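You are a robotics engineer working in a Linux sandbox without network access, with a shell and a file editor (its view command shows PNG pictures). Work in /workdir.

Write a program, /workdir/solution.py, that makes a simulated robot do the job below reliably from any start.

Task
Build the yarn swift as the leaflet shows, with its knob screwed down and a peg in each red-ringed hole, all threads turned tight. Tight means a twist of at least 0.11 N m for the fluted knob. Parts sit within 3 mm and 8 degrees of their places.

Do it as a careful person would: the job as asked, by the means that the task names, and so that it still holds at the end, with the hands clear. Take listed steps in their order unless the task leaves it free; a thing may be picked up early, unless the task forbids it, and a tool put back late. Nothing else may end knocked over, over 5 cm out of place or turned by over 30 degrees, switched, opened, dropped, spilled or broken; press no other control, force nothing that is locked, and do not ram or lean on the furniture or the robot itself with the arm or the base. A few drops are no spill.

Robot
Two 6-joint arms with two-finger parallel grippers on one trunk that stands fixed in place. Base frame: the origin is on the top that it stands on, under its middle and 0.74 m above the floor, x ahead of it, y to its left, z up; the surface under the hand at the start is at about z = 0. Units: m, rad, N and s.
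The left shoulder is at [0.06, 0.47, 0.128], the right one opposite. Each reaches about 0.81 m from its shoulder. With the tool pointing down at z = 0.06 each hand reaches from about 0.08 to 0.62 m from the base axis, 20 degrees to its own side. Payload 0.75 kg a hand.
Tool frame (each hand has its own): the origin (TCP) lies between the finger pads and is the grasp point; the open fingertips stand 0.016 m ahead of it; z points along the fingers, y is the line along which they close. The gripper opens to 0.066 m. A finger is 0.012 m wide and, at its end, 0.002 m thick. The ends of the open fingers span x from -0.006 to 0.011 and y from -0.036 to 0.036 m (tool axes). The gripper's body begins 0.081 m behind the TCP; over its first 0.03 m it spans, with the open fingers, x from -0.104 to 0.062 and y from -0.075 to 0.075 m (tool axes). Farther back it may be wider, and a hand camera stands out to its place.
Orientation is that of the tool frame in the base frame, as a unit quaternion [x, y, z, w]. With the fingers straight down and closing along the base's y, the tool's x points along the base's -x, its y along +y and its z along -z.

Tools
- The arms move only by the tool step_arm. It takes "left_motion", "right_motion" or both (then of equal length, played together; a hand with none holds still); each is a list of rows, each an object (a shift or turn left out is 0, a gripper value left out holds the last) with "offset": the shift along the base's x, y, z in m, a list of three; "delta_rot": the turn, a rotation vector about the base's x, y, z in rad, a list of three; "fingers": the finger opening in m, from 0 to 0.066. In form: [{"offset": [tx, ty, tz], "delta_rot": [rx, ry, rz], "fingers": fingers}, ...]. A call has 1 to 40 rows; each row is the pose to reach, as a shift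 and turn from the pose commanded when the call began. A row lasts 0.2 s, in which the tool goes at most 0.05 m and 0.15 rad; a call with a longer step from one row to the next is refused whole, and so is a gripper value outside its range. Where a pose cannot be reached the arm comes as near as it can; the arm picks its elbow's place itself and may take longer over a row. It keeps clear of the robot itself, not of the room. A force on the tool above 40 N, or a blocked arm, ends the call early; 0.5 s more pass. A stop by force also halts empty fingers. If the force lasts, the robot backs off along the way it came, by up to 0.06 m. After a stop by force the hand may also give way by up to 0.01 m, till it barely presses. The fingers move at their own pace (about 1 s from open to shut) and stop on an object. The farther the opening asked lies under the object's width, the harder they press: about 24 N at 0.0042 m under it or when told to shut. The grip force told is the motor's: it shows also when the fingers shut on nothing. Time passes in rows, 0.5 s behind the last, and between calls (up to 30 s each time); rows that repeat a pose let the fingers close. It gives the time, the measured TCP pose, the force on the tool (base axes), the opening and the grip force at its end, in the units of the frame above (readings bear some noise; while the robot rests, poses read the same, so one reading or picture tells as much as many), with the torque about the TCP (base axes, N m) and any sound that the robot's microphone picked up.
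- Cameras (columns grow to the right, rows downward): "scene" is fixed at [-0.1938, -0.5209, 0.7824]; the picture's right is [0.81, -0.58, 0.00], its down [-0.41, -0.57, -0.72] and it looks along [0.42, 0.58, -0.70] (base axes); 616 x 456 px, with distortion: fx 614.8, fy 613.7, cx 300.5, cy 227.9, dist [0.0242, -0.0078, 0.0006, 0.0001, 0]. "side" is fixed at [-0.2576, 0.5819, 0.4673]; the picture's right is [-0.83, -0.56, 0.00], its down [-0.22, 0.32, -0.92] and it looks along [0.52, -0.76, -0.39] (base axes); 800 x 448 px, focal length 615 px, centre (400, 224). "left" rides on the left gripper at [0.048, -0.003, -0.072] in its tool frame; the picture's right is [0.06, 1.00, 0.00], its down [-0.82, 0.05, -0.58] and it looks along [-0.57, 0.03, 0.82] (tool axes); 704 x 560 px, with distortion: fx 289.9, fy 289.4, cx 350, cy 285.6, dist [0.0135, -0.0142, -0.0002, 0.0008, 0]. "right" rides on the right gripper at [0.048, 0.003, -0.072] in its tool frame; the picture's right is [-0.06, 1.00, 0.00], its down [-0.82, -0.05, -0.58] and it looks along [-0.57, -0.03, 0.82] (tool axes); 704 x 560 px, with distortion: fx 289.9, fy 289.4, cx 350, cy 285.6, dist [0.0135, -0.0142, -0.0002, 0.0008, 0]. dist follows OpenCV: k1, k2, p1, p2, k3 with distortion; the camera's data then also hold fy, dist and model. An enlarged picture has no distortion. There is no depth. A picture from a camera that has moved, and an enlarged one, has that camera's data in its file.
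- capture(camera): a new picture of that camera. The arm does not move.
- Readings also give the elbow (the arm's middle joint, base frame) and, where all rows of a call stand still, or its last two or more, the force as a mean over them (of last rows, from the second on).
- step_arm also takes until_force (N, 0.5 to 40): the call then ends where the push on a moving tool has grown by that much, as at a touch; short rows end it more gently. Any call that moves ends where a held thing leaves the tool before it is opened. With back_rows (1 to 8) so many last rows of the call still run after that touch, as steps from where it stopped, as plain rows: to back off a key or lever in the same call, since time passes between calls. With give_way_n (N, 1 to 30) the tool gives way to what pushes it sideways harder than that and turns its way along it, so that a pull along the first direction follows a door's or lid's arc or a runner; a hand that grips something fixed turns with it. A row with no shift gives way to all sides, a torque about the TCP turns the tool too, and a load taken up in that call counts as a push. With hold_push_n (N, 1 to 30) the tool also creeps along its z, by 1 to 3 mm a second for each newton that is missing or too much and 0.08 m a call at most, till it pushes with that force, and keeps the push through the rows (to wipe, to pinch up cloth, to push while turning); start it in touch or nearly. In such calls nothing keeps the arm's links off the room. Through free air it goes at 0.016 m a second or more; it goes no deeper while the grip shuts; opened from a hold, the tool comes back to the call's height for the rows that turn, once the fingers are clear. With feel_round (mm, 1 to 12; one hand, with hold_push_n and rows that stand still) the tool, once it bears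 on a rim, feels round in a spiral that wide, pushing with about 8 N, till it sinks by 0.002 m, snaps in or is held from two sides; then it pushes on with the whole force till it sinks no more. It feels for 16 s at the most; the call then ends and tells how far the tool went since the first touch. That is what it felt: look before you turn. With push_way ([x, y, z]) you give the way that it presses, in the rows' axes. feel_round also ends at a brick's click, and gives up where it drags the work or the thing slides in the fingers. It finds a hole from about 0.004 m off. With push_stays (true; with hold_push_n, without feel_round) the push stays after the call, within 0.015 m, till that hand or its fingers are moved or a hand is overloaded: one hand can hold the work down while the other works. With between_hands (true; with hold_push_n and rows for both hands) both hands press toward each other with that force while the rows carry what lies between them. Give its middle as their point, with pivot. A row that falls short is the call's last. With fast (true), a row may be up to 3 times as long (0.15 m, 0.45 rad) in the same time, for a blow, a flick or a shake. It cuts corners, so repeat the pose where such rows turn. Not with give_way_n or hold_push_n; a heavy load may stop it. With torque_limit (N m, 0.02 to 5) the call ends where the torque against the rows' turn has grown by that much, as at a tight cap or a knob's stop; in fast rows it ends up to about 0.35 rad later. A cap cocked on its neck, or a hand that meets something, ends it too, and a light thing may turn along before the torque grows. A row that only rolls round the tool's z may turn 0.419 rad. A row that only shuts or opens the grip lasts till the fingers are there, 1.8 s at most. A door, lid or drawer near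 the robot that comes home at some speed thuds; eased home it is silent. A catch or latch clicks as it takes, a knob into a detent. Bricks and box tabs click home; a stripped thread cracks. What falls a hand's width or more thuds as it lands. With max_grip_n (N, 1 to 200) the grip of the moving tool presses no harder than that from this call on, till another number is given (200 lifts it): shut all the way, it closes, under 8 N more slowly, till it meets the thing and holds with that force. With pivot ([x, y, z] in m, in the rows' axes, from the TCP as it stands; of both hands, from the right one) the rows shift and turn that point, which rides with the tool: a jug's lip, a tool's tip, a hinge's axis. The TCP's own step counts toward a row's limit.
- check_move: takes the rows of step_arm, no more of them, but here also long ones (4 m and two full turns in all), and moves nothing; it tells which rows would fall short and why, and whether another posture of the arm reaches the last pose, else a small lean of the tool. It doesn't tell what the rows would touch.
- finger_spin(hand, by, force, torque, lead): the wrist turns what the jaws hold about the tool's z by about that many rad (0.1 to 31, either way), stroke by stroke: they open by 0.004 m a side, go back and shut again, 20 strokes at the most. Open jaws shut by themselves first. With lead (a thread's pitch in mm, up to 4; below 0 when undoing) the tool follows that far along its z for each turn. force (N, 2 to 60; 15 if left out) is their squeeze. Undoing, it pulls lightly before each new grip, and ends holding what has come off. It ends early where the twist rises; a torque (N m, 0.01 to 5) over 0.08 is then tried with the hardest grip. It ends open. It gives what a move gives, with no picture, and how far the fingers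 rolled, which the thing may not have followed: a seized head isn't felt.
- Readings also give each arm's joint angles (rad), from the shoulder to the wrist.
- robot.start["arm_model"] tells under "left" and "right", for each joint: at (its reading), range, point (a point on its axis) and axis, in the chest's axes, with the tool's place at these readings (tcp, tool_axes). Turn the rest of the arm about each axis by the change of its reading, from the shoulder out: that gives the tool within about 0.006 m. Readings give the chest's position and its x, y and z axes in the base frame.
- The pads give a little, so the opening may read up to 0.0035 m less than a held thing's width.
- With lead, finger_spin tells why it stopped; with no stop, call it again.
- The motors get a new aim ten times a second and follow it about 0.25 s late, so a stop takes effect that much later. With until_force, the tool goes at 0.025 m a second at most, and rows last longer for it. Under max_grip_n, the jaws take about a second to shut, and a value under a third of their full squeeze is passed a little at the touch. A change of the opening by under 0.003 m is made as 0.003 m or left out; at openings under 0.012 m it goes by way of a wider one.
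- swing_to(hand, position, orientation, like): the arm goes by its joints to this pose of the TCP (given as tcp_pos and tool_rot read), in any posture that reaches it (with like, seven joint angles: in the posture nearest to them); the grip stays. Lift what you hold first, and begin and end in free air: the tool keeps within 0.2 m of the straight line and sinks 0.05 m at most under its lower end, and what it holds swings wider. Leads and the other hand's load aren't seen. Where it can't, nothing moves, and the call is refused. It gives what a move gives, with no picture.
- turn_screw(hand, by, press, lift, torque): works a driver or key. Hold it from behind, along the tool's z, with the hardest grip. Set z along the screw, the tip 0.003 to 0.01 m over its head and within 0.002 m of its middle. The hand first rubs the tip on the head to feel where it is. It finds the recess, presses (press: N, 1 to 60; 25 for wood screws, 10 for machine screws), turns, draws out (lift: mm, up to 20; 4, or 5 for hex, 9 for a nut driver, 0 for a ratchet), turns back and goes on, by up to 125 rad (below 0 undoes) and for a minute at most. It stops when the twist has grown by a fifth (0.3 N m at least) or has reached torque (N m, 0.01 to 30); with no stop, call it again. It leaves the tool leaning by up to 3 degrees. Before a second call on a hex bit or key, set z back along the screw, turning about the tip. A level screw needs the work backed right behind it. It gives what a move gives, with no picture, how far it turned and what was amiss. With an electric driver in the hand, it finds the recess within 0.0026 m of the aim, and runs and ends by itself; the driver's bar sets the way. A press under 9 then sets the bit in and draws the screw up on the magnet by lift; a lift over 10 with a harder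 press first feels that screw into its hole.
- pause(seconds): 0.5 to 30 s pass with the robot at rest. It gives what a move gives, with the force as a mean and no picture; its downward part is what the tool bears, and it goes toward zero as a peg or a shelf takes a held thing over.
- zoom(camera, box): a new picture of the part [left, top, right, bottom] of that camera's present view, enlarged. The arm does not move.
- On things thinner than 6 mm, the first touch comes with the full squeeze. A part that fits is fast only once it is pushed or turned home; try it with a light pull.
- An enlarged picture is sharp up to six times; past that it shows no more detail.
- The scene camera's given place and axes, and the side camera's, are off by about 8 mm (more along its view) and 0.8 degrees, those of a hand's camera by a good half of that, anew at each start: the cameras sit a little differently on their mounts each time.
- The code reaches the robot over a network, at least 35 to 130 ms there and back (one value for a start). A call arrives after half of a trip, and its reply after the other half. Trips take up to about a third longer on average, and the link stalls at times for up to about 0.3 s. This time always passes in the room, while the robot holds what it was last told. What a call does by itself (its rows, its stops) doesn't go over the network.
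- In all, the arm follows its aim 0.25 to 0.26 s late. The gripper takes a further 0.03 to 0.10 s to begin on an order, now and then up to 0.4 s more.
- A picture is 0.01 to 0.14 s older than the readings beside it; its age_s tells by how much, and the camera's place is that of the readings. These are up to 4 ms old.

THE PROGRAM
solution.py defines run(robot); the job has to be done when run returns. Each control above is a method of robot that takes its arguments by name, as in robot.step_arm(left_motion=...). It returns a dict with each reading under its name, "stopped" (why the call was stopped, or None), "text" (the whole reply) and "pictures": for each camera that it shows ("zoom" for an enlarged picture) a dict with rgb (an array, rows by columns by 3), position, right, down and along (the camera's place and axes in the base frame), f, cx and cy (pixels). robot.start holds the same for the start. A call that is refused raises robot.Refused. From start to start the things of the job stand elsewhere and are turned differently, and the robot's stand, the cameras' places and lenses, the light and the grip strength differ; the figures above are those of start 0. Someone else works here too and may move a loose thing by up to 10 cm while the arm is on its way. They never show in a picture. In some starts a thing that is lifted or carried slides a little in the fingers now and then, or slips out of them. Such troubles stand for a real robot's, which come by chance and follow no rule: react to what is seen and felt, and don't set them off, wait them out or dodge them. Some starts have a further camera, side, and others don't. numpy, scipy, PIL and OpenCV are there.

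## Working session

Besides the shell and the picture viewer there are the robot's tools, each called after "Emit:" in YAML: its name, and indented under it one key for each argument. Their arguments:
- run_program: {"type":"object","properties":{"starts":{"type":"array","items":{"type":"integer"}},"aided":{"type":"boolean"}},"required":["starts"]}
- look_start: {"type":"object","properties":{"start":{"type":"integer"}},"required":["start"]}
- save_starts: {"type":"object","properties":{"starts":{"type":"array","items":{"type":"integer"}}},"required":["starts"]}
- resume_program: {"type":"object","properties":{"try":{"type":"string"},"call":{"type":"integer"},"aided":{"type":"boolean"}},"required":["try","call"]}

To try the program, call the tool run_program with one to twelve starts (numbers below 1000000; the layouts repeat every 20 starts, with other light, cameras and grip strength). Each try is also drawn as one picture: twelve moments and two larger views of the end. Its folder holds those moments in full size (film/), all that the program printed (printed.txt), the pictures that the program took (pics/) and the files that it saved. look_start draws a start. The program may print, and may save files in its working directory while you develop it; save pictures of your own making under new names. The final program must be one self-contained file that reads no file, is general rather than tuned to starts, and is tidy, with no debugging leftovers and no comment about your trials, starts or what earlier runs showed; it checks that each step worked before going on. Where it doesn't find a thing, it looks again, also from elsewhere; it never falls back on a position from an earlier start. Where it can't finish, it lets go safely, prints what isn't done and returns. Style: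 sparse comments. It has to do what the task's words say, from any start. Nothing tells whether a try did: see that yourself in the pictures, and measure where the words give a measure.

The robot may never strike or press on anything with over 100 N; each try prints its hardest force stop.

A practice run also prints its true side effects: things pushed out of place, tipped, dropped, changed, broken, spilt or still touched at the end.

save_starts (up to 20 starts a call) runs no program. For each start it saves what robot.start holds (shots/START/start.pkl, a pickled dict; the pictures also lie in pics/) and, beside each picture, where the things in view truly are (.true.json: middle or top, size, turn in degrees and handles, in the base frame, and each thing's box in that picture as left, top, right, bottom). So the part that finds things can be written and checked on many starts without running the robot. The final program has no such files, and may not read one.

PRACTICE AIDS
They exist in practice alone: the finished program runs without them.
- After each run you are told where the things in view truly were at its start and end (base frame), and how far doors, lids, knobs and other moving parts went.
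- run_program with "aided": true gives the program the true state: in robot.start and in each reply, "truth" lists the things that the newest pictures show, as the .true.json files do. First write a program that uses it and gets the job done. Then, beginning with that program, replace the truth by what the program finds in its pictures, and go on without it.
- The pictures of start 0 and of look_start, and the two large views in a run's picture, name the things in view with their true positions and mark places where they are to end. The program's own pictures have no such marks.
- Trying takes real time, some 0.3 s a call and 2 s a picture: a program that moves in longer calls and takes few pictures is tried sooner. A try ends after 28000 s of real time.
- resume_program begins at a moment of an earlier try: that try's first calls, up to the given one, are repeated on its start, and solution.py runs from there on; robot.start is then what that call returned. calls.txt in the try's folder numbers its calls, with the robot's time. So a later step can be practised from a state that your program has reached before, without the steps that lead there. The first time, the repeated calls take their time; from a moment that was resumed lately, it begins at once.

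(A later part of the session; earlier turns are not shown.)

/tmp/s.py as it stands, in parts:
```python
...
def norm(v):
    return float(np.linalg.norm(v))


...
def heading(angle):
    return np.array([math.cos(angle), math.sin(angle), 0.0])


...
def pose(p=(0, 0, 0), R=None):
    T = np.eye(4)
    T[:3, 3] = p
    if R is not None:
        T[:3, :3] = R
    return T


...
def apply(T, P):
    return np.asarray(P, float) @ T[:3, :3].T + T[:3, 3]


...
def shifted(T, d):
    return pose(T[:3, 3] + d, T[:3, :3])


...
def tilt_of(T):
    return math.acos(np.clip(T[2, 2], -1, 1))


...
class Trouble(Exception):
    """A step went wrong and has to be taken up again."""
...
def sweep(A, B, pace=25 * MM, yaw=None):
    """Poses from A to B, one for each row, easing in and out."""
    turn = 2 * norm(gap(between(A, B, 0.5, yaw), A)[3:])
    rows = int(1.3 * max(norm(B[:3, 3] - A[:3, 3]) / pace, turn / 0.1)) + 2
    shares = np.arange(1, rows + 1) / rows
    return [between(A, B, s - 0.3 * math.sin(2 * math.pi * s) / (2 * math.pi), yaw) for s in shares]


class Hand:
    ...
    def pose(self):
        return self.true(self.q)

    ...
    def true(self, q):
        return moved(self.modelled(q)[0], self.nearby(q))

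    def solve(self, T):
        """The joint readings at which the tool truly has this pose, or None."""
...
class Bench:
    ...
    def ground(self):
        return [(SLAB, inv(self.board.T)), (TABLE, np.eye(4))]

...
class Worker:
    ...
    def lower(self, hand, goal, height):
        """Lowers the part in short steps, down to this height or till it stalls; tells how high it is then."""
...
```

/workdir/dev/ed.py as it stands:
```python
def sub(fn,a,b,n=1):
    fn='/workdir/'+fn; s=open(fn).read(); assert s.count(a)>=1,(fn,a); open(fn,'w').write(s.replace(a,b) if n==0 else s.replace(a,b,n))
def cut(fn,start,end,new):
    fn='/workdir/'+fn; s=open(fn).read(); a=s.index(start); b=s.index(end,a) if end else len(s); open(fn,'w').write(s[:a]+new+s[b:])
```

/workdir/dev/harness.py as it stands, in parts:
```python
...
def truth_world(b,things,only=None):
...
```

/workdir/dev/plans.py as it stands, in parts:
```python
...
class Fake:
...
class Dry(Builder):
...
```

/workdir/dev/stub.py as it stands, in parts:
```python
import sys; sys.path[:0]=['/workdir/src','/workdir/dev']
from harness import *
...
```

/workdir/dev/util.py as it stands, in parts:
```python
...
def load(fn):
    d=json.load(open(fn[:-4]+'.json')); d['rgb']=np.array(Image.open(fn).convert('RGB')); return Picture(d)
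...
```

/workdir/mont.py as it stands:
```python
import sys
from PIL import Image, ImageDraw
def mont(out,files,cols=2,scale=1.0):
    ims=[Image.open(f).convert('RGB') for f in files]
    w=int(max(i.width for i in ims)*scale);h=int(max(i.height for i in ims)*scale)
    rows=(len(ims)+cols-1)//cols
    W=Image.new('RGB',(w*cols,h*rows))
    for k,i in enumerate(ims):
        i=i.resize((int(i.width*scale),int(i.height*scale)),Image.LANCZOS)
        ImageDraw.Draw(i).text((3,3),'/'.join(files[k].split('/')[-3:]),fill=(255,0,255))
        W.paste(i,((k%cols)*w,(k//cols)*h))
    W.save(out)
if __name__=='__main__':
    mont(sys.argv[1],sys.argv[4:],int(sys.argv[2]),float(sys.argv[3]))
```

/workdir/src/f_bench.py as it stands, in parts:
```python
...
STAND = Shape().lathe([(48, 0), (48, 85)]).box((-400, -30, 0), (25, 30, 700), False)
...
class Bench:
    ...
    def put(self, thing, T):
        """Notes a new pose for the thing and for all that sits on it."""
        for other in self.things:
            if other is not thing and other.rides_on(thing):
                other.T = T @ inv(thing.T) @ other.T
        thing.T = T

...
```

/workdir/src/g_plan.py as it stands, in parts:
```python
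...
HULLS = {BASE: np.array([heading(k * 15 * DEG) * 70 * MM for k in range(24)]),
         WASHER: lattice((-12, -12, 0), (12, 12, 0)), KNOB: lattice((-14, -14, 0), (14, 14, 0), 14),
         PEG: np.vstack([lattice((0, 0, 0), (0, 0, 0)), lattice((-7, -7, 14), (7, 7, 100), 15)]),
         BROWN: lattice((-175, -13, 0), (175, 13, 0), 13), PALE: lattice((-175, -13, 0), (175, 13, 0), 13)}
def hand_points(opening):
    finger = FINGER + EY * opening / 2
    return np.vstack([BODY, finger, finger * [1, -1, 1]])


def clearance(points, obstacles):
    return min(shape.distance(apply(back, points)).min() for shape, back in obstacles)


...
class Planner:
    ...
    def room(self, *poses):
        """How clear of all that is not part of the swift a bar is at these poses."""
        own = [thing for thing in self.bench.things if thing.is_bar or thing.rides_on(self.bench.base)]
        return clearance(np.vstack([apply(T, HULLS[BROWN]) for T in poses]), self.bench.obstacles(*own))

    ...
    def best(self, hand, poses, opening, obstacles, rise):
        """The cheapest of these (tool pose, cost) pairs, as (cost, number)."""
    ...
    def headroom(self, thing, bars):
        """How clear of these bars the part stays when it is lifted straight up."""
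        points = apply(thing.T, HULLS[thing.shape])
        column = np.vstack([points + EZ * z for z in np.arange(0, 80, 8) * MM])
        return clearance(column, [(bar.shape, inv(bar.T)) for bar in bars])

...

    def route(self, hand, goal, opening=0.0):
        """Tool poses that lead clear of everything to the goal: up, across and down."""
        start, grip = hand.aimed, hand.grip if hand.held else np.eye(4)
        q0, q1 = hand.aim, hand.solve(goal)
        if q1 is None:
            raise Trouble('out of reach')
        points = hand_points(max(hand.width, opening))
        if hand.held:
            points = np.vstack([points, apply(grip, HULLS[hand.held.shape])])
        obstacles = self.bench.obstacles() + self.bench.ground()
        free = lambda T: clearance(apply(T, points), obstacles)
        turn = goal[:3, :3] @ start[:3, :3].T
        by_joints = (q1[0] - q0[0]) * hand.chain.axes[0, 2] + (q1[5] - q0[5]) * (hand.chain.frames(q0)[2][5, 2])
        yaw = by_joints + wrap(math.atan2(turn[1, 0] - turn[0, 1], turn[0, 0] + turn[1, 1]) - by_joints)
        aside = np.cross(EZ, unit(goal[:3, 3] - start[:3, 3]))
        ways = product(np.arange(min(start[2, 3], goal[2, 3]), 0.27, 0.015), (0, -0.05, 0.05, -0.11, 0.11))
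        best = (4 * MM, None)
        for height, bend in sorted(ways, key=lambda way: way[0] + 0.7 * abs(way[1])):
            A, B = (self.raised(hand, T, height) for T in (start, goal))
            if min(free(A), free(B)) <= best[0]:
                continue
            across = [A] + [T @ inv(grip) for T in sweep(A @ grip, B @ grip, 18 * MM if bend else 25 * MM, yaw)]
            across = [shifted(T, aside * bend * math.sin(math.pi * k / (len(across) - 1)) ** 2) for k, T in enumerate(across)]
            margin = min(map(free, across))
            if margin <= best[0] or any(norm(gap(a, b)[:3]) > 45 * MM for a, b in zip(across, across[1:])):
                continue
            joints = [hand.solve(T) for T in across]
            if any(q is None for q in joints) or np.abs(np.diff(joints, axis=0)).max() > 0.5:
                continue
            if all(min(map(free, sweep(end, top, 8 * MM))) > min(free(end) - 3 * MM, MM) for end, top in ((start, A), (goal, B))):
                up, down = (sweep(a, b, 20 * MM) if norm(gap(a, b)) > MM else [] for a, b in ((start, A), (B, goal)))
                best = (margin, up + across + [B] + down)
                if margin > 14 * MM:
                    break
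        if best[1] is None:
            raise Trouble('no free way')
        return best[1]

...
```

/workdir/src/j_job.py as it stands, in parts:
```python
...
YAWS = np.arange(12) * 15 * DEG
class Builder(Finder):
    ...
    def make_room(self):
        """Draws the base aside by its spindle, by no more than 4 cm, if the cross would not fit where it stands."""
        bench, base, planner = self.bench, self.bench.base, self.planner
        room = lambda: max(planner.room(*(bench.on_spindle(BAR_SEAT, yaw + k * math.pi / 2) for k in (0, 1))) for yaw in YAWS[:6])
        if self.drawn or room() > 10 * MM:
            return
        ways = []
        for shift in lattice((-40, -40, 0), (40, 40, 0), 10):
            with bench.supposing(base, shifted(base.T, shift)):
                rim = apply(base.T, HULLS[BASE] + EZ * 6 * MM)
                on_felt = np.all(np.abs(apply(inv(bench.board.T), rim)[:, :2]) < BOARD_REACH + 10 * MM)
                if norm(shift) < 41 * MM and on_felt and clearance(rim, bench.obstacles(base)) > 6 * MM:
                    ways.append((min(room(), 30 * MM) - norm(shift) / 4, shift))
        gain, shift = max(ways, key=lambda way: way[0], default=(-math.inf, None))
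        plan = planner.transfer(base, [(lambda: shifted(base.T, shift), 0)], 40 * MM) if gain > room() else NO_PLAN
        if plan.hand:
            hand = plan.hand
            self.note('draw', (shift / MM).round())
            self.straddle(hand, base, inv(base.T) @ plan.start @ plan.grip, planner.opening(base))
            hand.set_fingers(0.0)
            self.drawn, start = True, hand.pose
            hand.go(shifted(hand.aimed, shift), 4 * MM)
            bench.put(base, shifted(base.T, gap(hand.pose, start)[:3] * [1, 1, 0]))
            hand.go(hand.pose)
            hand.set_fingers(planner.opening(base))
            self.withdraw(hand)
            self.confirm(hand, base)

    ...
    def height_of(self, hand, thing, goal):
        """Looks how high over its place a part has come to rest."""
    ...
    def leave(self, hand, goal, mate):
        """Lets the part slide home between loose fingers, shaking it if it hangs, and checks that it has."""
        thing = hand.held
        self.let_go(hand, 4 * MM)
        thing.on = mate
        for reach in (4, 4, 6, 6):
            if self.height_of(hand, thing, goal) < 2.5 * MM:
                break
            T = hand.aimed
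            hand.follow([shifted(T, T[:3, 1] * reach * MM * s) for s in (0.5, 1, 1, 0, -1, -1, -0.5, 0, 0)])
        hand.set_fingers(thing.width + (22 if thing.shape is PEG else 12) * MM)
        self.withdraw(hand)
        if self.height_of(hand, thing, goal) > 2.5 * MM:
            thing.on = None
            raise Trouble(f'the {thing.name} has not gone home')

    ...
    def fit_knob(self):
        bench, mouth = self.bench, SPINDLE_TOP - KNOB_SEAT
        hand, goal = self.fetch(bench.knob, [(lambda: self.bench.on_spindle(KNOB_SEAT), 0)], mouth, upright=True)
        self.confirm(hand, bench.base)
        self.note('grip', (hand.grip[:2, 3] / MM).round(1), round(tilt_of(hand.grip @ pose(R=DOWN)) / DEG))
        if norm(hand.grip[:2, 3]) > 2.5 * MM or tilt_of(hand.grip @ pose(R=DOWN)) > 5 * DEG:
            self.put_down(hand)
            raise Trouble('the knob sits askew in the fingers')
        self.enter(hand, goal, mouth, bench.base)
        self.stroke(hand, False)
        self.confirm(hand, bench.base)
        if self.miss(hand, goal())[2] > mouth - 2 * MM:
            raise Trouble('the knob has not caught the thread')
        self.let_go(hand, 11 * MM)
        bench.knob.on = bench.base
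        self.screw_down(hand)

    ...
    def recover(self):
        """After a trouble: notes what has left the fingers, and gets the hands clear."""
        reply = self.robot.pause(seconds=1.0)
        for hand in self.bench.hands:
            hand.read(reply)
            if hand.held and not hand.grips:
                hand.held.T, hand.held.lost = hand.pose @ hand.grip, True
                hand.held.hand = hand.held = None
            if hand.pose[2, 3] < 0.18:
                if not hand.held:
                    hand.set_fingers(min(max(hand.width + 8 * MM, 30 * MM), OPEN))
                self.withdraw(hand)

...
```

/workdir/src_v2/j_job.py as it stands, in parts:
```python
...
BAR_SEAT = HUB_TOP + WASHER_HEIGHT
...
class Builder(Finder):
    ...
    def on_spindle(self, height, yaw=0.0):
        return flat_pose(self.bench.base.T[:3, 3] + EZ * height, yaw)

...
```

Emit:
run_program:
  starts: [124,116,119,105,107,108,110,113]

```text
start 124: the program ran to its end; ended at 787 s after 396 calls; force stops 0; side effects: none; picture: runs/031_start124/film.png
truly, at the start (base frame, m): swift base middle [0.325, 0.074, 0.044], turned -88.0 degrees; thick bearing washer middle [0.254, 0.188, 0.013], turned 165.0 degrees; brown swift arm middle [0.236, -0.251, 0.008], turned 175.0 degrees; pale swift arm middle [0.242, -0.056, 0.017], turned -3.0 degrees; skein peg middle [0.292, -0.171, 0.063], turned -90.0 degrees; skein peg middle [0.291, 0.289, 0.063], turned -90.0 degrees; skein peg middle [0.202, -0.171, 0.063], turned -90.0 degrees; skein peg middle [0.201, 0.289, 0.063], turned -90.0 degrees; fluted knob middle [0.244, -0.132, 0.02], turned 98.0 degrees; swift leaflet middle [0.53, 0.05, 0.133], turned -90.0 degrees; green felt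 board middle [0.257, 0.059, 0.013], turned -90.0 degrees
truly, at the end (base frame, m): swift base middle [0.301, 0.082, 0.044], turned -85.0 degrees; thick bearing washer middle [0.301, 0.082, 0.047], turned 152.0 degrees; brown swift arm middle [0.301, 0.081, 0.059], turned -48.0 degrees; pale swift arm middle [0.301, 0.081, 0.059], turned -138.0 degrees; skein peg middle [0.208, -0.002, 0.105], turned -61.0 degrees; skein peg middle [0.394, 0.164, 0.105], turned -104.0 degrees; skein peg middle [0.384, -0.013, 0.105], turned -90.0 degrees; skein peg middle [0.218, 0.175, 0.105], turned -94.0 degrees; fluted knob middle [0.301, 0.082, 0.079], turned 10.0 degrees
draw [-40.   0.   0.]
washer l c4 t0 @37: 33 22 9 5 1 r-0 r-1
brown r c4 t0 @66: 15 2 -0
brown r c14 t20 @86: 27 25 20 15 r-0 r-0 TURN90
pale l c2 t10 @133: ![no free way L46] <slid [4, 0, 7] [0, 12, 0] L47> 18 13 9 r-0 r-0
knob r c2 t20 @167: 16 5 1 0
knob l c4 t0 @189: grip [-0.6  0.2] 2 9 <slid [-1, 0, -1] [1, -4, 0] L71> k8.3 k7.5 k6.8 k5.3 k4.3 k3.2 k2.3 ~20 ~20 ~23
peg r c1 t20 @285: 11 5 1 r-2 r-2
peg r c0 t0 @312: 10 5 1 r-0 r-1
peg l c0 t0 @336: 10 7 2 -0 r-0 r2
peg l c0 t0 @365: 12 9 4 1 r-1 r1
left: 0 calls 397

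start 116: the program ran to its end; ended at 667 s after 328 calls; force stops 0; side effects: none; picture: runs/031_start116/film.png
truly, at the start (base frame, m): swift base middle [0.361, -0.042, 0.044], turned -74.0 degrees; thick bearing washer middle [0.285, 0.082, 0.013], turned -122.0 degrees; brown swift arm middle [0.133, -0.104, 0.016], turned -73.0 degrees; pale swift arm middle [0.4, 0.269, 0.017], turned 91.0 degrees; skein peg middle [0.344, -0.178, 0.063], turned -89.0 degrees; skein peg middle [0.336, 0.282, 0.063], turned -89.0 degrees; skein peg middle [0.254, -0.179, 0.063], turned -89.0 degrees; skein peg middle [0.246, 0.281, 0.063], turned -89.0 degrees; fluted knob middle [0.421, -0.168, 0.02], turned -57.0 degrees; green felt board middle [0.305, 0.052, 0.013], turned -89.0 degrees; swift leaflet middle [0.58, 0.05, 0.133], turned -90.0 degrees
truly, at the end (base frame, m): swift base middle [0.361, -0.039, 0.044], turned -72.0 degrees; thick bearing washer middle [0.361, -0.04, 0.047], turned -97.0 degrees; brown swift arm middle [0.361, -0.039, 0.059], turned -134.0 degrees; pale swift arm middle [0.361, -0.039, 0.059], turned -43.0 degrees; skein peg middle [0.274, -0.128, 0.105], turned -75.0 degrees; skein peg middle [0.269, 0.047, 0.103], turned -117.0 degrees; skein peg middle [0.451, -0.124, 0.107], turned -119.0 degrees; skein peg middle [0.448, 0.051, 0.105], turned -91.0 degrees; fluted knob middle [0.361, -0.039, 0.079], turned -46.0 degrees
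draw [-20.  20.   0.]
washer l c5 t20 @25: 34 33 21 10 3 2 r-0 r-0
brown r c11 t0 @57: 25 20 16 r-0 r0
pale l c2 t10 @86: 17 13 9 r-0 r-0
knob r c6 t0 @116: grip [-1.4  0.1] 1 10 k8.4 k7.5 k7.1 k5.7 k4.7 k3.3 k2.3 ~16 ~20 ~22
peg l c1 t20 @208: 10 6 1 r-0 r-0
peg r c0 t10 @234: 11 5 1 r1 r1
peg l c0 t0 @263: 14 14 12 10 5 1 r1 r0
peg r c0 t0 @301: 11 6 1 r-0 r-1
left: 0 calls 329

start 119: the program ran to its end; ended at 668 s after 345 calls; force stops 0; side effects: none; picture: runs/031_start119/film.png
truly, at the start (base frame, m): swift base middle [0.3, 0.0, 0.044], turned -90.0 degrees; thick bearing washer middle [0.422, 0.224, 0.013], turned 161.0 degrees; brown swift arm middle [0.15, -0.1, 0.017], turned -79.0 degrees; pale swift arm middle [0.425, 0.0, 0.017], turned -90.0 degrees; skein peg middle [0.345, -0.23, 0.063], turned -90.0 degrees; skein peg middle [0.345, 0.23, 0.063], turned -90.0 degrees; skein peg middle [0.255, -0.23, 0.063], turned -90.0 degrees; skein peg middle [0.255, 0.23, 0.063], turned -90.0 degrees; fluted knob middle [0.448, -0.223, 0.02], turned -91.0 degrees; green felt board middle [0.31, 0.0, 0.013], turned -90.0 degrees; swift leaflet middle [0.582, -0.047, 0.133], turned -90.0 degrees
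truly, at the end (base frame, m): swift base middle [0.299, 0.0, 0.044], turned -90.0 degrees; thick bearing washer middle [0.299, -0.001, 0.047], turned 98.0 degrees; brown swift arm middle [0.3, 0.0, 0.059], turned -105.0 degrees; pale swift arm middle [0.3, 0.0, 0.059], turned -15.0 degrees; skein peg middle [0.267, -0.121, 0.105], turned -71.0 degrees; skein peg middle [0.178, 0.031, 0.105], turned -119.0 degrees; skein peg middle [0.421, -0.032, 0.105], turned -92.0 degrees; skein peg middle [0.332, 0.121, 0.105], turned -91.0 degrees; fluted knob middle [0.299, 0.0, 0.079], turned -81.0 degrees
washer l c4 t0 @16: 34 21 9 3 2 r-0 r0
brown r c2 t0 @49: 25 19 17 r0 r0
pale l c2 t10 @75: 18 15 10 9 r-1 r-1
knob r c3 t0 @104: grip [-1.3  0.2] 0 9 k9.7 k7.6 k6.5 k5.4 k4.7 k3.6 k2.6 ~15 ~14 ~17 ~19 ~18 ~13 ~17 ~37
peg r c1 t20 @201: 12 10 6 1 r0 r1
peg l c0 t0 @231: 10 7 3 1 r0 r1
peg r c0 t0 @258: 10 6 1 r-0 r0
peg l c0 t0 @283: 13 13 13 13 14 13 10 5 0 r0 r1
left: 0 calls 346

start 105: the program ran to its end; ended at 712 s after 357 calls; force stops 0; side effects: none; picture: runs/031_start105/film.png
truly, at the start (base frame, m): swift base middle [0.35, 0.05, 0.044], turned -90.0 degrees; thick bearing washer middle [0.394, 0.221, 0.013], turned 37.0 degrees; brown swift arm middle [0.248, 0.244, 0.017], turned -89.0 degrees; pale swift arm middle [0.475, 0.05, 0.017], turned -90.0 degrees; skein peg middle [0.395, -0.18, 0.063], turned -90.0 degrees; skein peg middle [0.395, 0.28, 0.063], turned -90.0 degrees; skein peg middle [0.305, -0.18, 0.063], turned -90.0 degrees; skein peg middle [0.305, 0.28, 0.063], turned -90.0 degrees; fluted knob middle [0.378, -0.118, 0.02], turned -70.0 degrees; green felt board middle [0.36, 0.05, 0.013], turned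 -90.0 degrees; swift leaflet middle [0.63, 0.05, 0.133], turned -90.0 degrees
truly, at the end (base frame, m): swift base middle [0.349, 0.052, 0.044], turned -89.0 degrees; thick bearing washer middle [0.348, 0.053, 0.047], turned -112.0 degrees; brown swift arm middle [0.349, 0.052, 0.059], turned -104.0 degrees; pale swift arm middle [0.349, 0.052, 0.059], turned -14.0 degrees; skein peg middle [0.229, 0.082, 0.107], turned -60.0 degrees; skein peg middle [0.471, 0.021, 0.103], turned -106.0 degrees; skein peg middle [0.318, -0.069, 0.105], turned -75.0 degrees; skein peg middle [0.38, 0.173, 0.105], turned -105.0 degrees; fluted knob middle [0.349, 0.052, 0.079], turned -20.0 degrees
{kno F0.32 [453, 228, 27]}
washer l c5 t10 @15: 34 31 20 9 3 0 r-0 r-1
brown l c3 t0 @48: 27 22 18 17 r-0 r-0
pale l c2 t10 @73: 18 16 10 9 r-1 r-0
knob r c3 t10 @101: 17 4 0
knob l c5 t0 @124: grip [-1.   0.1] 1 9 k7.9 k7.0 k6.1 k5.2 k4.1 k2.8 k1.8 ~14 ~15 ~20 ~15 ~18 ~19 ~31
peg l c1 t30 @220: 11 6 1 r-0 r1
peg r c1 t20 @245: 9 7 ![the peg does not go in L78] 12 10 4 0 r-1 r-2
peg r c1 t20 @290: 14 10 5 2 1 r-3 r1
peg l c0 t0 @327: 12 6 2 0 r-0 r1
left: 0 calls 358

start 107: the program ran to its end; ended at 1132 s after 610 calls; force stops 0; side effects: none; picture: runs/031_start107/film.png
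truly, at the start (base frame, m): swift base middle [0.35, 0.05, 0.044], turned -90.0 degrees; thick bearing washer middle [0.368, 0.216, 0.013], turned -143.0 degrees; brown swift arm middle [0.219, -0.117, 0.017], turned 89.0 degrees; pale swift arm middle [0.474, -0.093, 0.017], turned -95.0 degrees; skein peg middle [0.395, -0.18, 0.063], turned -90.0 degrees; skein peg middle [0.395, 0.28, 0.063], turned -90.0 degrees; skein peg middle [0.305, -0.18, 0.063], turned -90.0 degrees; skein peg middle [0.305, 0.28, 0.063], turned -90.0 degrees; fluted knob middle [0.407, -0.075, 0.02], turned 100.0 degrees; green felt board middle [0.36, 0.05, 0.013], turned -90.0 degrees; swift leaflet middle [0.63, 0.05, 0.133], turned -90.0 degrees
truly, at the end (base frame, m): swift base middle [0.35, 0.052, 0.044], turned -90.0 degrees; thick bearing washer middle [0.35, 0.052, 0.047], turned -66.0 degrees; brown swift arm middle [0.35, 0.052, 0.059], turned 93.0 degrees; pale swift arm middle [0.35, 0.052, 0.059], turned -177.0 degrees; skein peg middle [0.225, 0.045, 0.105], turned -63.0 degrees; skein peg middle [0.475, 0.06, 0.105], turned -100.0 degrees; skein peg middle [0.358, -0.072, 0.105], turned -76.0 degrees; skein peg middle [0.343, 0.177, 0.105], turned -103.0 degrees; fluted knob middle [0.35, 0.052, 0.079], turned 174.0 degrees
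{pal l0.52 [477, -98, 8]}
washer l c4 t0 @14: 35 33 20 9 5 1 r0 r0
brown l c9 t10 @47: 27 24 18 17 r17 r0 r1
pale r c6 t10 @80: 18 14 10 8 r-1 r-1 TURN-15
knob r c2 t10 @123: 17 4 -0
knob l c5 t0 @143: grip [-3.3 -0.1] 1 15 3 -0 ![the knob sits askew in the fingers L59]
knob l c3 t0 @174: grip [-1.4  0.1] 0 9 k8.3 k7.3 k6.4 k5.2 k4.3 k3.1 k2.2 ~9 ~15 ~15 ~14 ~17 ~14 ~23
peg l c1 t20 @272: 13 13 12 12 12 12 14 12 8 5 1 r-2 r0
peg r c0 t10 @347: 14 11 7 1 r0 r-0
peg r c0 t0 @392: 11 6 3 -1 r-0 r-1
peg l c0 t0 @420: 11 7 1 r-1 r3 ![the peg has not gone home L133]
peg l c0 t0 @450: 11 5 0 r2 r4 ![the peg has not gone home L143]
peg l c0 t0 @487: 11 5 2 0 r0 r3 ![the peg has not gone home L158]
peg l c0 t0 @525: 13 10 6 0 r2 r3 ![the peg has not gone home L174]
peg l c0 t0 @571: 11 5 1 r-0 r3 ![the peg has not gone home L188] {peg l0.56 [349, 177, 54]}
left: 0 calls 611

start 108: the program ran to its end; ended at 802 s after 404 calls; force stops 0; side effects: none; picture: runs/031_start108/film.png
truly, at the start (base frame, m): swift base middle [0.246, 0.028, 0.044], turned 104.0 degrees; thick bearing washer middle [0.248, 0.26, 0.013], turned -105.0 degrees; brown swift arm middle [0.135, 0.05, 0.017], turned -90.0 degrees; pale swift arm middle [0.375, 0.05, 0.017], turned -90.0 degrees; skein peg middle [0.295, -0.18, 0.063], turned -90.0 degrees; skein peg middle [0.295, 0.28, 0.063], turned -90.0 degrees; skein peg middle [0.205, -0.18, 0.063], turned -90.0 degrees; skein peg middle [0.205, 0.28, 0.063], turned -90.0 degrees; fluted knob middle [0.25, -0.1, 0.02], turned -90.0 degrees; green felt board middle [0.26, 0.05, 0.013], turned -90.0 degrees; swift leaflet middle [0.53, 0.05, 0.133], turned -90.0 degrees
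truly, at the end (base frame, m): swift base middle [0.246, 0.026, 0.044], turned 103.0 degrees; thick bearing washer middle [0.247, 0.026, 0.047], turned 15.0 degrees; brown swift arm middle [0.246, 0.026, 0.059], turned -64.0 degrees; pale swift arm middle [0.246, 0.026, 0.059], turned -155.0 degrees; skein peg middle [0.133, -0.028, 0.103], turned -72.0 degrees; skein peg middle [0.359, 0.079, 0.107], turned -99.0 degrees; skein peg middle [0.302, -0.086, 0.105], turned -91.0 degrees; skein peg middle [0.191, 0.138, 0.105], turned -106.0 degrees; fluted knob middle [0.246, 0.026, 0.079], turned -58.0 degrees
washer l c7 t0 @19: 34 31 25 6 2 r0 r0
brown l c7 t0 @50: 25 20 17 r0 r0
pale r c2 t10 @80: 15 11 9 r-1 r-1 TURN30
knob r c7 t0 @124: grip [-1.  -0.1] 0 9 k8.4 k7.7 k6.4 k5.4 k4.6 k3.1 k2.5 ~14 ~14 ~13 ~17 ~18 ~18 ~20 ~24
peg r c0 t0 @246: <slid [1, -1, 3] [1, 1, 0] L59> 13 13 9 6 1 r1 r1
peg r c0 t0 @287: 13 9 4 2 0 r0 r0
peg l c0 t0 @315: 11 5 -0 r-1 r-1
peg l c0 t0 @342: 13 13 13 9 5 1 r-0 r1
left: 0 calls 405

start 110: the program ran to its end; ended at 690 s after 356 calls; force stops 0; side effects: none; picture: runs/031_start110/film.png
truly, at the start (base frame, m): swift base middle [0.3, -0.05, 0.044], turned -90.0 degrees; thick bearing washer middle [0.351, 0.05, 0.013], turned 85.0 degrees; brown swift arm middle [0.132, -0.043, 0.014], turned -84.0 degrees; pale swift arm middle [0.425, -0.05, 0.017], turned -90.0 degrees; skein peg middle [0.345, -0.28, 0.063], turned -90.0 degrees; skein peg middle [0.345, 0.18, 0.063], turned -90.0 degrees; skein peg middle [0.255, -0.28, 0.063], turned -90.0 degrees; skein peg middle [0.255, 0.18, 0.063], turned -90.0 degrees; fluted knob middle [0.316, -0.172, 0.02], turned -80.0 degrees; door lever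 middle [0.722, 0.662, 0.281], turned to -0.0 degrees (shut 0.0, open 40.0); green felt board middle [0.31, -0.05, 0.013], turned -90.0 degrees
truly, at the end (base frame, m): swift base middle [0.3, -0.05, 0.044], turned -90.0 degrees; thick bearing washer middle [0.3, -0.051, 0.047], turned 171.0 degrees; brown swift arm middle [0.3, -0.05, 0.059], turned -106.0 degrees; pale swift arm middle [0.3, -0.05, 0.059], turned 164.0 degrees; skein peg middle [0.266, -0.171, 0.105], turned -61.0 degrees; skein peg middle [0.179, -0.015, 0.103], turned -121.0 degrees; skein peg middle [0.419, -0.084, 0.107], turned -81.0 degrees; skein peg middle [0.334, 0.07, 0.105], turned -92.0 degrees; fluted knob middle [0.3, -0.05, 0.079], turned -9.0 degrees
truly, parts that move: door lever turns from 0 (shut) to 40 (open) degrees: -0 at the start, -0 to -0 on the way, -0 at the end
washer l c5 t10 @19: ![stopped in row 8 (left hand): the held thing left the tool; the commanded pose is now the measured one L8] {was l0.79 [350, 50, 9]}
washer l c5 t10 @35: ![stopped in row 16 (left hand): the held thing left the tool; the commanded pose is now the measured one L12] {was l0.76 [346, 55, 9]}
washer l c5 t10 @54: 33 22 10 6 1 r0 r0
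brown r c4 t0 @83: 25 22 17 r-0 r-1
pale r c2 t10 @113: 18 14 11 8 r-1 r-0
knob r c4 t0 @142: grip [-0.7 -0.1] 1 9 k9.3 k7.4 k6.4 k5.4 k4.4 k3.4 k2.4 ~19 ~13 ~20 ~20 ~17 ~20 ~37
peg r c0 t10 @237: 11 4 1 r0 r-0
peg l c0 t0 @262: 10 7 2 1 r0 r1
peg l c0 t0 @291: 14 13 8 3 1 r-0 r1
peg r c0 t0 @327: 11 6 1 r-0 r-1
left: 0 calls 357

start 113: the program ran to its end; ended at 692 s after 342 calls; force stops 0; side effects: none; picture: runs/031_start113/film.png
truly, at the start (base frame, m): swift base middle [0.346, -0.023, 0.044], turned 8.0 degrees; thick bearing washer middle [0.412, 0.146, 0.013], turned -151.0 degrees; brown swift arm middle [0.235, 0.0, 0.017], turned -90.0 degrees; pale swift arm middle [0.475, 0.0, 0.017], turned -90.0 degrees; skein peg middle [0.395, -0.23, 0.063], turned -90.0 degrees; skein peg middle [0.395, 0.23, 0.063], turned -90.0 degrees; skein peg middle [0.305, -0.23, 0.063], turned -90.0 degrees; skein peg middle [0.305, 0.23, 0.063], turned -90.0 degrees; fluted knob middle [0.359, -0.145, 0.02], turned 158.0 degrees; green felt board middle [0.36, 0.0, 0.013], turned -90.0 degrees; swift leaflet middle [0.63, -0.02, 0.133], turned -90.0 degrees
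truly, at the end (base frame, m): swift base middle [0.346, -0.024, 0.044], turned 7.0 degrees; thick bearing washer middle [0.347, -0.023, 0.047], turned -143.0 degrees; brown swift arm middle [0.346, -0.023, 0.059], turned -120.0 degrees; pale swift arm middle [0.346, -0.024, 0.059], turned 150.0 degrees; skein peg middle [0.284, -0.132, 0.105], turned -75.0 degrees; skein peg middle [0.238, 0.039, 0.105], turned -134.0 degrees; skein peg middle [0.455, -0.086, 0.105], turned -89.0 degrees; skein peg middle [0.408, 0.085, 0.105], turned -89.0 degrees; fluted knob middle [0.346, -0.024, 0.079], turned -96.0 degrees
washer l c5 t10 @15: 33 22 9 6 1 r0 r0
brown r c4 t10 @46: 25 19 16 r0 r0
pale r c3 t20 @71: 17 11 9 r-0 r-0
knob r c5 t0 @100: grip [ 0.  -0.1] 0 9 k8.2 k7.1 k6.2 k5.1 k4.0 k3.3 k1.9 ~13 ~17 ~15 ~17 ~20 ~19 ~33
peg r c1 t20 @210: 11 6 0 r0 r-0
peg l c0 t10 @237: 10 7 3 1 r-0 r1
peg l c0 t0 @267: 14 14 12 10 1 r0 r1
peg r c0 t0 @310: 13 9 5 0 r-0 r-0
left: 0 calls 343
```

```bash
cd /workdir; cat dev/rd.py; python dev/rd.py runs/031_start116 left 11 26 | cut -c1-170; python dev/rd.py runs/031_start116 right 11 26 | cut -c1-170; sed -n '130,143p' runs/031_start107/looks.txt; python mont.py /tmp/m.png 2 0.9 runs/031_start107/look142.jpg runs/031_start107/look143.jpg
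```

```text
import pickle,sys,numpy as np
L=pickle.load(open(sys.argv[1]+'/log.pkl','rb')); h=sys.argv[2]
for k in range(int(sys.argv[3]),int(sys.argv[4])+1):
    n,a,r=L[k]
    if h+'_tcp_pos' in r: print(k,n,'%.1f'%r['time'],len(a.get(h+'_motion',[])),(np.array(r[h+'_tcp_pos'])*1e3).round(1),'w%.1f'%(r[h+'_gripper_width']*1e3),'g',r[h+'_grip_force'],r[h+'_wrist_force'],r['stopped'] or '',[l for l in r['text'].split('\n') if 'sound' in l.lower()])
11 step_arm 30.6 0 [279.5 520.6 228. ] w66.0 g 0.1 [0.5, 0.0, 0.6]  []
13 step_arm 34.1 0 [279.3 520.5 227.6] w66.0 g 0.0 [-1.0, 0.4, 1.3]  []
15 step_arm 38.7 0 [279.3 520.4 227.5] w66.0 g 0.1 [0.7, 0.7, -0.5]  []
17 step_arm 40.6 0 [279.2 520.3 227.4] w66.0 g 0.2 [0.1, 0.4, 0.2]  []
19 step_arm 43.8 0 [279.1 520.3 227.2] w66.0 g 0.1 [0.2, 1.0, 0.2]  []
20 step_arm 45.2 0 [279.1 520.2 227.1] w66.0 g 0.1 [0.2, -0.1, 0.5]  []
21 step_arm 48.2 0 [278.8 520.  226.8] w66.0 g 0.1 [-0.6, 0.2, 0.3]  []
22 step_arm 49.6 0 [278.8 520.  226.8] w66.0 g 0.2 [0.3, 0.1, 0.0]  []
23 step_arm 50.8 0 [278.8 520.  226.7] w66.0 g 0.0 [-0.1, 0.4, 1.0]  []
24 step_arm 53.0 0 [278.8 520.  226.6] w66.0 g 0.0 [0.1, 0.0, 0.5]  []
26 step_arm 64.5 0 [278.7 519.9 226.4] w66.0 g 0.0 [0.4, 0.4, 0.5]  []
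11 step_arm 30.6 25 [ 332.4 -133.9  210.2] w66.0 g 0.1 [-1.5, -2.4, -1.6]  []
13 step_arm 34.1 12 [233.  -38.  198.8] w66.0 g 0.1 [1.2, 0.0, -0.8]  []
15 step_arm 38.7 12 [365.2 -46.  127.9] w26.0 g 0.0 [-1.6, -2.8, -0.1]  []
17 step_arm 40.6 4 [365.6 -44.5 102.1] w26.0 g 0.2 [0.5, -0.2, 1.7]  []
19 step_arm 43.8 11 [365.5 -45.   62.5] w26.0 g 0.0 [0.5, 0.2, 1.1]  []
20 step_arm 45.2 2 [364.7 -44.4  61.1] w7.7 g 33.2 [0.0, 0.0, 5.3]  []
21 step_arm 48.2 12 [364.2 -41.1  61.1] w7.7 g 33.3 [0.8, -10.8, 1.2]  []
22 step_arm 49.6 4 [364.4 -40.9  61.1] w7.7 g 33.7 [-0.8, 1.8, 2.7]  []
23 step_arm 50.8 2 [364.6 -42.1  60.4] w25.7 g 0.1 [-0.2, 1.1, -0.2]  []
24 step_arm 53.0 8 [360.9 -47.7 101.1] w25.7 g 0.1 [0.0, 0.4, -1.6]  []
26 step_arm 64.5 32 [ 280.  -520.5  229.9] w25.7 g 0.1 [-1.7, 1.1, -1.9]  []
look130 @442 l d=0.2mm 0.1deg boa:0.93/101 bas:0.91/66 bro:0.88/75 pal:0.57/105 ^peg:0.81/80 peg:0.61/61
look131 @444 l d=0.3mm 0.0deg boa:0.92/97 bas:0.87/69 bro:0.85/74 pal:0.55/98 ^peg:0.73/80 peg:0.60/61
look132 @446 l d=0.3mm 0.1deg boa:0.91/101 bas:0.92/76 bro:0.86/74 pal:0.63/114 *peg:0.88/92 peg:0.56/61
look133 @449 l d=0.5mm 0.2deg boa:0.87/121 bas:0.70/91 bro:0.74/81 pal:0.61/165 *peg:0.79/70 peg:0.56/59 peg:0.89/26
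look134 @452 l d=0.2mm 0.1deg boa:0.90/118 bas:0.65/88 bro:0.70/79 pal:0.77/165 *peg:0.75/63 peg:0.60/54 peg:0.75/35
look135 @454 l d=0.4mm 0.1deg boa:0.85/121 bas:0.84/90 bro:0.78/78 pal:0.72/159 *peg:0.79/68 peg:0.66/59 peg:0.72/27
look136 @460 l d=0.3mm 0.1deg boa:0.96/111 bas:0.91/56 bro:0.78/83 pal:0.68/114 *^peg:0.68/80 peg:0.56/59 peg:0.75/22
look137 @462 l d=0.2mm 0.1deg boa:0.90/107 bas:0.85/59 *bro:0.84/81 pal:0.77/110 ^peg:0.70/75 peg:0.63/61 peg:0.81/18
look138 @465 l d=0.1mm 0.1deg boa:0.91/105 bas:0.88/64 *bro:0.82/79 pal:0.74/109 ^peg:0.82/77 peg:0.63/61 peg:0.72/16
look139 @467 l d=0.4mm 0.1deg boa:0.95/103 bas:0.92/65 bro:0.84/77 pal:0.58/108 ^peg:0.86/76 peg:0.60/61
look140 @469 l d=0.2mm 0.1deg boa:0.95/98 bas:0.89/70 bro:0.90/77 pal:0.64/106 ^peg:0.78/77 peg:0.60/61
look141 @471 l d=0.3mm 0.1deg boa:0.90/97 bas:0.88/73 bro:0.83/77 pal:0.84/102 ^peg:0.72/77 peg:0.55/61
look142 @473 l d=0.3mm 0.1deg boa:0.93/100 bas:0.91/78 bro:0.91/73 pal:0.62/117 *peg:0.70/94 peg:0.62/61
look143 @476 l d=0.4mm 0.1deg boa:0.93/122 bas:0.60/92 bro:0.80/80 pal:0.63/163 *peg:0.81/69 peg:0.65/59 peg:0.75/24
```

View /tmp/m.png

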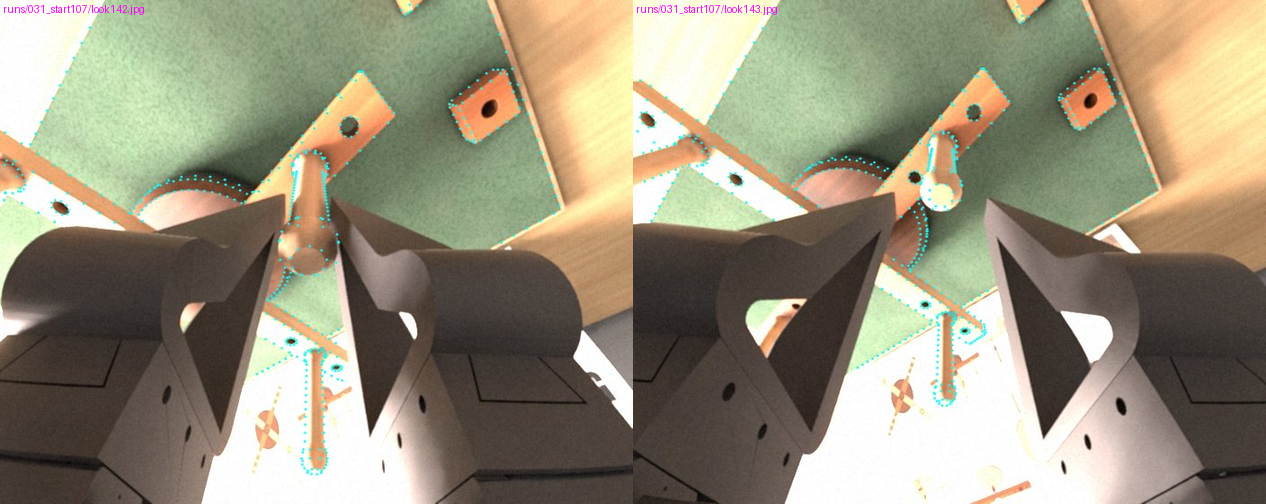

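```bash
cd /workdir; python - <<'E'
import pickle,numpy as np
np.set_printoptions(precision=1,suppress=True,linewidth=200)
for run,ks in (('runs/031_start116',range(19,25)),('runs/031_start124',range(28,37))):
    L=pickle.load(open(run+'/log.pkl','rb'))
    for k in ks:
        n,a,r=L[k]
        for h in ('left','right'):
            if h+'_motion' in a: print(k,h,np.array(a[h+'_motion'][-1]['offset'])*1e3,np.array(r[h+'_tcp_pos'])*1e3,r[h+'_wrist_force'],r[h+'_torque'],round(r[h+'_gripper_width']*1e3,1))
print(L[33][2]['text'][:1500])
E
```

```text
19 right [  0.1  -0.2 -40.3] [365.5 -45.   62.5] [0.5, 0.2, 1.1] [-0.02, 0.04, 0.0] 26.0
20 right [0. 0. 0.] [364.7 -44.4  61.1] [0.0, 0.0, 5.3] [-0.13, 0.12, -0.03] 7.7
21 right [-21.4  26.1   5.8] [364.2 -41.1  61.1] [0.8, -10.8, 1.2] [0.06, 0.05, 0.04] 7.7
22 right [ 21.3 -23.7  -6.4] [364.4 -40.9  61.1] [-0.8, 1.8, 2.7] [0.12, 0.05, -0.02] 7.7
23 right [0. 0. 0.] [364.6 -42.1  60.4] [-0.2, 1.1, -0.2] [0.04, -0.03, -0.08] 25.7
24 right [-2.6 -1.7 58. ] [360.9 -47.7 101.1] [0.0, 0.4, -1.6] [0.03, -0.02, -0.02] 25.7
28 left [ -2.3   0.4 -29.5] [319.1  70.4 108.6] [-0.4, 0.6, 1.7] [0.01, -0.05, 0.02] 25.9
30 left [-0.4 -0.3  0.1] [320.4  72.3 108.3] [0.1, -0.5, 1.4] [0.06, -0.02, 0.02] 25.9
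31 left [  0.9  -0.2 -41.2] [319.9  72.3  63.8] [1.1, -1.3, 0.7] [0.03, 0.0, -0.02] 25.9
32 left [0. 0. 0.] [321.2  73.4  63.9] [0.0, 0.3, 2.8] [0.0, 0.01, 0.0] 7.8
33 left [-40.2   0.2   7.1] [297.5  80.6  63.9] [7.8, -1.9, -2.5] [-0.14, 0.08, -0.03] 7.8
34 left [22.8  8.3 -8.2] [297.7  80.7  63.6] [-2.4, 4.4, 2.6] [-0.03, 0.14, -0.06] 7.8
35 left [0. 0. 0.] [299.8  80.7  63.8] [-0.8, 0.8, 2.5] [0.03, 0.04, -0.04] 25.5
36 left [-1.9 -0.7 54.9] [299.1  80.9 105.8] [0.3, 0.4, -1.0] [-0.05, -0.01, 0.0] 25.5
time: 81.6
left_tcp_pos: [0.2975, 0.0806, 0.0639]
left_tool_rot: [0.454, 0.89, -0.042, -0.014]
left_wrist_force: [7.8, -1.9, -2.5]
left_torque: [-0.14, 0.08, -0.03]
left_gripper_width: 0.0078
left_grip_force: 32.8
left_joint angles: [0.984, 0.417, 0.0, 1.548, 0.094, 1.164, 0.002]
left_elbow: [0.1572, 0.3229, 0.3782]
right_tcp_pos: [0.2788, -0.5203, 0.2268]
right_tool_rot: [0.0, 1.0, 0.001, -0.007]
right_wrist_force: [-0.4, 0.0, -0.3]
right_torque: [0.03, 0.0, 0.0]
right_gripper_width: 0.0659
right_grip_force: 0.0
right_joint angles: [-0.225, -0.436, 0.0, 2.002, -0.002, 1.59, -0.225]
right_elbow: [-0.0112, -0.4539, 0.4249]
left joints allow a turn about the tool's z of: [2.967, -2.967]
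chest position: [0.0, 0.0, 0.128]
chest axes: [[1.0, 0.0, 0.0], [0.0, 1.0, 0.0], [0.0, 0.0, 1.0]]
```

```bash
cd /workdir/dev; cat > /tmp/e.py <<'E'
import sys; sys.path.insert(0,'/workdir/dev')
from ed import *
F='src/g_plan.py'
sub(F,"np.arange(0, 80, 8) * MM])\n        return clearance(column, [(bar.shape, inv(bar.T)) for bar in bars])",
      "np.arange(20, 80, 8) * MM])\n        return clearance(column, [(bar.shape, inv(bar.T)) for bar in bars] + [(STAND, np.eye(4))])")
cut(F,"    def route(self","        turn = goal[:3, :3] @ start",'''    def route(self, hand, goal, opening=0.0):
        """Tool poses that lead clear of everything to the goal, if need be after a step out from under something."""
        start, points = hand.aimed, hand_points(max(hand.width, opening))
        if hand.solve(goal) is None:
            raise Trouble('out of reach')
        if hand.held:
            points = np.vstack([points, apply(hand.grip, HULLS[hand.held.shape])])
        obstacles = self.bench.obstacles() + self.bench.ground()
        free = lambda T: clearance(apply(T, points), obstacles)
        for step in [np.zeros(3)] + [heading(k * 45 * DEG) * far * MM for far in (30, 60) for k in range(8)]:
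            out = sweep(start, shifted(start, step), 10 * MM) if step.any() else []
            if all(hand.solve(T) is not None and free(T) > min(free(start) - MM, 4 * MM) for T in out):
                way = self.arch(hand, shifted(start, step), goal, free)
                if way:
                    return out + way
        raise Trouble('no free way')

    def arch(self, hand, start, goal, free):
        """The way up, across and down; None if there is none."""
        grip, q0, q1 = hand.grip if hand.held else np.eye(4), hand.solve(start), hand.solve(goal)
        q0 = hand.aim if q0 is None else q0
''')
sub(F,'''        if best[1] is None:
            raise Trouble('no free way')
        return best[1]''','''        return best[1]''')
F='src/j_job.py'
sub(F,'''            hand.go(shifted(hand.aimed, shift), 4 * MM)
            bench.put(base, shifted(base.T, gap(hand.pose, start)[:3] * [1, 1, 0]))
''','''            gone = lambda: gap(hand.pose, start)[:3] * [1, 1, 0]
            while norm(shift - gone()) > 8 * MM and norm(gap(hand.aimed, hand.pose)[:3]) < 45 * MM:
                hand.go(shifted(hand.aimed, 0.6 * (shift - gone())), 4 * MM)
            bench.put(base, shifted(base.T, gone()))
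''')
sub(F,"        if self.height_of(hand, thing, goal) > 2.5 * MM:\n            thing.on = None","        if self.height_of(hand, thing, goal) > (6 if thing.shape is PEG else 2.5) * MM:\n            thing.on = None")
sub(F,"> 2.5 * MM or tilt_of(hand.grip","> 3.5 * MM or tilt_of(hand.grip")
sub(F,"            if hand.pose[2, 3] < 0.18:","            if hand.pose[2, 3] < 0.18 and not (hand.held and self.planner.headroom(hand.held, self.bench.mounted) < 0):")
E
python /tmp/e.py
cat > t17.py <<'E'
from plans import *
for n in range(20):
    B=Dry(Fake(n)); b=B.bench; th={}
    for f in glob.glob(f'/workdir/shots/{n}/pics/*.true.json'):
        for t in json.load(open(f))['things']: th[t['name']+str(t['centre'])]=t
    truth_world(b,th.values())
    print(n,[round(1e3*B.planner.room(*(b.on_spindle(BAR_SEAT, yaw + k * math.pi / 2) for k in (0, 1)))) for yaw in YAWS[:6]],end=' ')
E
python t17.py
```

```text
0 [22, 22, 25, 37, 34, 34] 1 [31, 22, 22, 37, 37, 34] 2 [22, 22, 22, 25, 37, 34] 3 [22, 22, 28, 37, 37, 34] 4 [-35, -33, -20, 1, -20, -33] 5 [22, 22, 30, 37, 34, 34] 6 [33, 22, 22, 22, 34, 34] 7 [27, 22, 22, 25, 37, 34] 8 [22, 22, 31, 37, 35, 22] 9 [33, 22, 22, 25, 34, 34] 10 [22, 22, 25, 34, 34, 25] 11 [33, 35, 37, 34, 34, 34] 12 [12, 14, 26, 37, 28, 15] 13 [22, 22, 25, 37, 34, 25] 14 [22, 22, 22, 28, 34, 34] 15 [20, 21, 25, 34, 34, 23] 16 [-23, -21, -10, 2, -7, -20] 17 [22, 22, 37, 34, 34, 22] 18 [32, 34, 37, 37, 37, 34] 19 [33, 35, 37, 37, 37, 35] 
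```

```bash
cd /workdir; python - <<'E'
import pickle,numpy as np,glob
np.set_printoptions(precision=1,suppress=True,linewidth=200)
for run in sorted(glob.glob('runs/0[123]*')):
    try: L=pickle.load(open(run+'/log.pkl','rb'))
    except Exception: continue
    for k,(n,a,r) in enumerate(L):
        if r.get('stopped') and 'left the tool' in r['stopped']:
            h='left' if 'left_motion' in a else 'right'
            j=max(i for i in range(k) if L[i][1].get(h+'_motion',[{}])[0].get('fingers')==0)
            P=lambda i:np.array(L[i][2][h+'_tcp_pos'])*1e3
            print(run,k,r['stopped'][:18],'of',len(a[h+'_motion']),'gripped',j,P(j),'w',round(L[j][2][h+'_gripper_width']*1e3),'moved',P(k)-P(j),'dt %.1f'%(r['time']-L[j][2]['time']),[l for l in r['text'].split('\n') if 'thud' in l.lower()])
E
grep -l "slid" runs/03*/printed.txt | head -20; grep -oh "[a-z]* [lr] c[0-9]* t[0-9]* @[0-9]*:[^<]*<slid[^>]*>" runs/02[5-9]*/printed.txt runs/03*/printed.txt | cut -c1-150 | head -40; grep -oh "has been moved\|[a-z ]* is not where it was" runs/02[5-9]*/printed.txt runs/03*/printed.txt | sort | uniq -c
```

```text
runs/030_start96 60 stopped in row 6 ( of 33 gripped 57 [ 145.1 -133.9   24.8] w 26 moved [ -0.8   1.3 102.5] dt 4.7 []
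runs/030_start96 102 stopped in row 6 ( of 6 gripped 101 [400.9 228.3  30.4] w 26 moved [ 0.   0.  23.1] dt 1.8 []
runs/030_start99 28 stopped in row 5 ( of 25 gripped 25 [420.6 212.7  25.5] w 27 moved [ 1.6  0.8 74.2] dt 4.1 []
runs/031_start110 31 stopped in row 8 ( of 17 gripped 28 [348.4  43.8  26.5] w 29 moved [-4.1 -8.4 86.7] dt 5.1 []
runs/031_start110 50 stopped in row 16  of 27 gripped 47 [348.1  43.9  26.5] w 28 moved [-28.5 -58.6  98.9] dt 6.7 []
runs/030_start104/printed.txt
runs/030_start88/printed.txt
runs/030_start89/printed.txt
runs/030_start91/printed.txt
runs/030_start93/printed.txt
runs/030_start95/printed.txt
runs/030_start96/printed.txt
runs/030_start98/printed.txt
runs/030_start99/printed.txt
runs/031_start108/printed.txt
runs/031_start124/printed.txt
brown r c5 t20 @77: <slid [-2, 0, -2] [0, -6, 0] L29>
brown r c5 t20 @116: <slid [-1, 0, -2] [0, -6, 0] L39>
brown r c5 t20 @160: <slid [0, -2, -1] [-1, 0, 0] L48>
washer l c7 t0 @25: <slid [0, -3, 0] [-1, 0, 0] L10>
peg l c0 t0 @279: <slid [6, 0, 0] [0, 3, 0] L87>
brown l c2 t0 @50: <slid [0, 0, 5] [0, 5, 0] L21>
peg l c1 t30 @289: 12 12 13 13 14 14 13 13 <slid [-4, 0, 2] [0, -4, 0] L104>
knob r c3 t0 @107: <slid [-3, 0, 0] [-1, -1, 0] L44>
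peg r c1 t30 @224: 10 7 <slid [2, 0, -1] [0, 2, 0] L72>
peg l c0 t0 @263: 14 <slid [3, -1, 0] [0, 2, 0] L84>
washer l c4 t0 @14: <slid [0, -3, 0] [-1, 0, 0] L7>
peg r c2 t30 @216: <slid [2, 0, -1] [0, 2, 0] L65>
peg l c0 t0 @345: <slid [5, 2, 0] [-1, 3, 0] L103>
washer l c5 t10 @17: <slid [-1, -4, 1] [-1, -2, -1] L8>
knob r c1 t10 @113: <slid [2, 1, -2] [1, -5, 0] L44>
knob l c5 t0 @143: <slid [-3, -1, 0] [0, -1, 0] L53>
peg l c1 t20 @266: 14 14 15 15 14 13 11 9 ![the peg does not go in L96] 11 <slid [4, 0, -1] [0, 3, 0] L100>
peg r c1 t30 @357: 12 10 <slid [3, 0, -1] [0, 2, 0] L112>
washer l c4 t0 @17: <slid [1, -4, 1] [-2, -1, 0] L8>
peg r c0 t0 @246: <slid [1, -1, 3] [1, 1, 0] L59>
pale l c2 t10 @133: ![no free way L46] <slid [4, 0, 7] [0, 12, 0] L47>
knob l c4 t0 @189: grip [-0.6  0.2] 2 9 <slid [-1, 0, -1] [1, -4, 0] L71>
     21  the brown bar is not where it was
      3  the pale bar is not where it was
      8  the peg is not where it was
      6 the pale bar is not where it was
      2 the peg is not where it was
      7 the washer is not where it was
```

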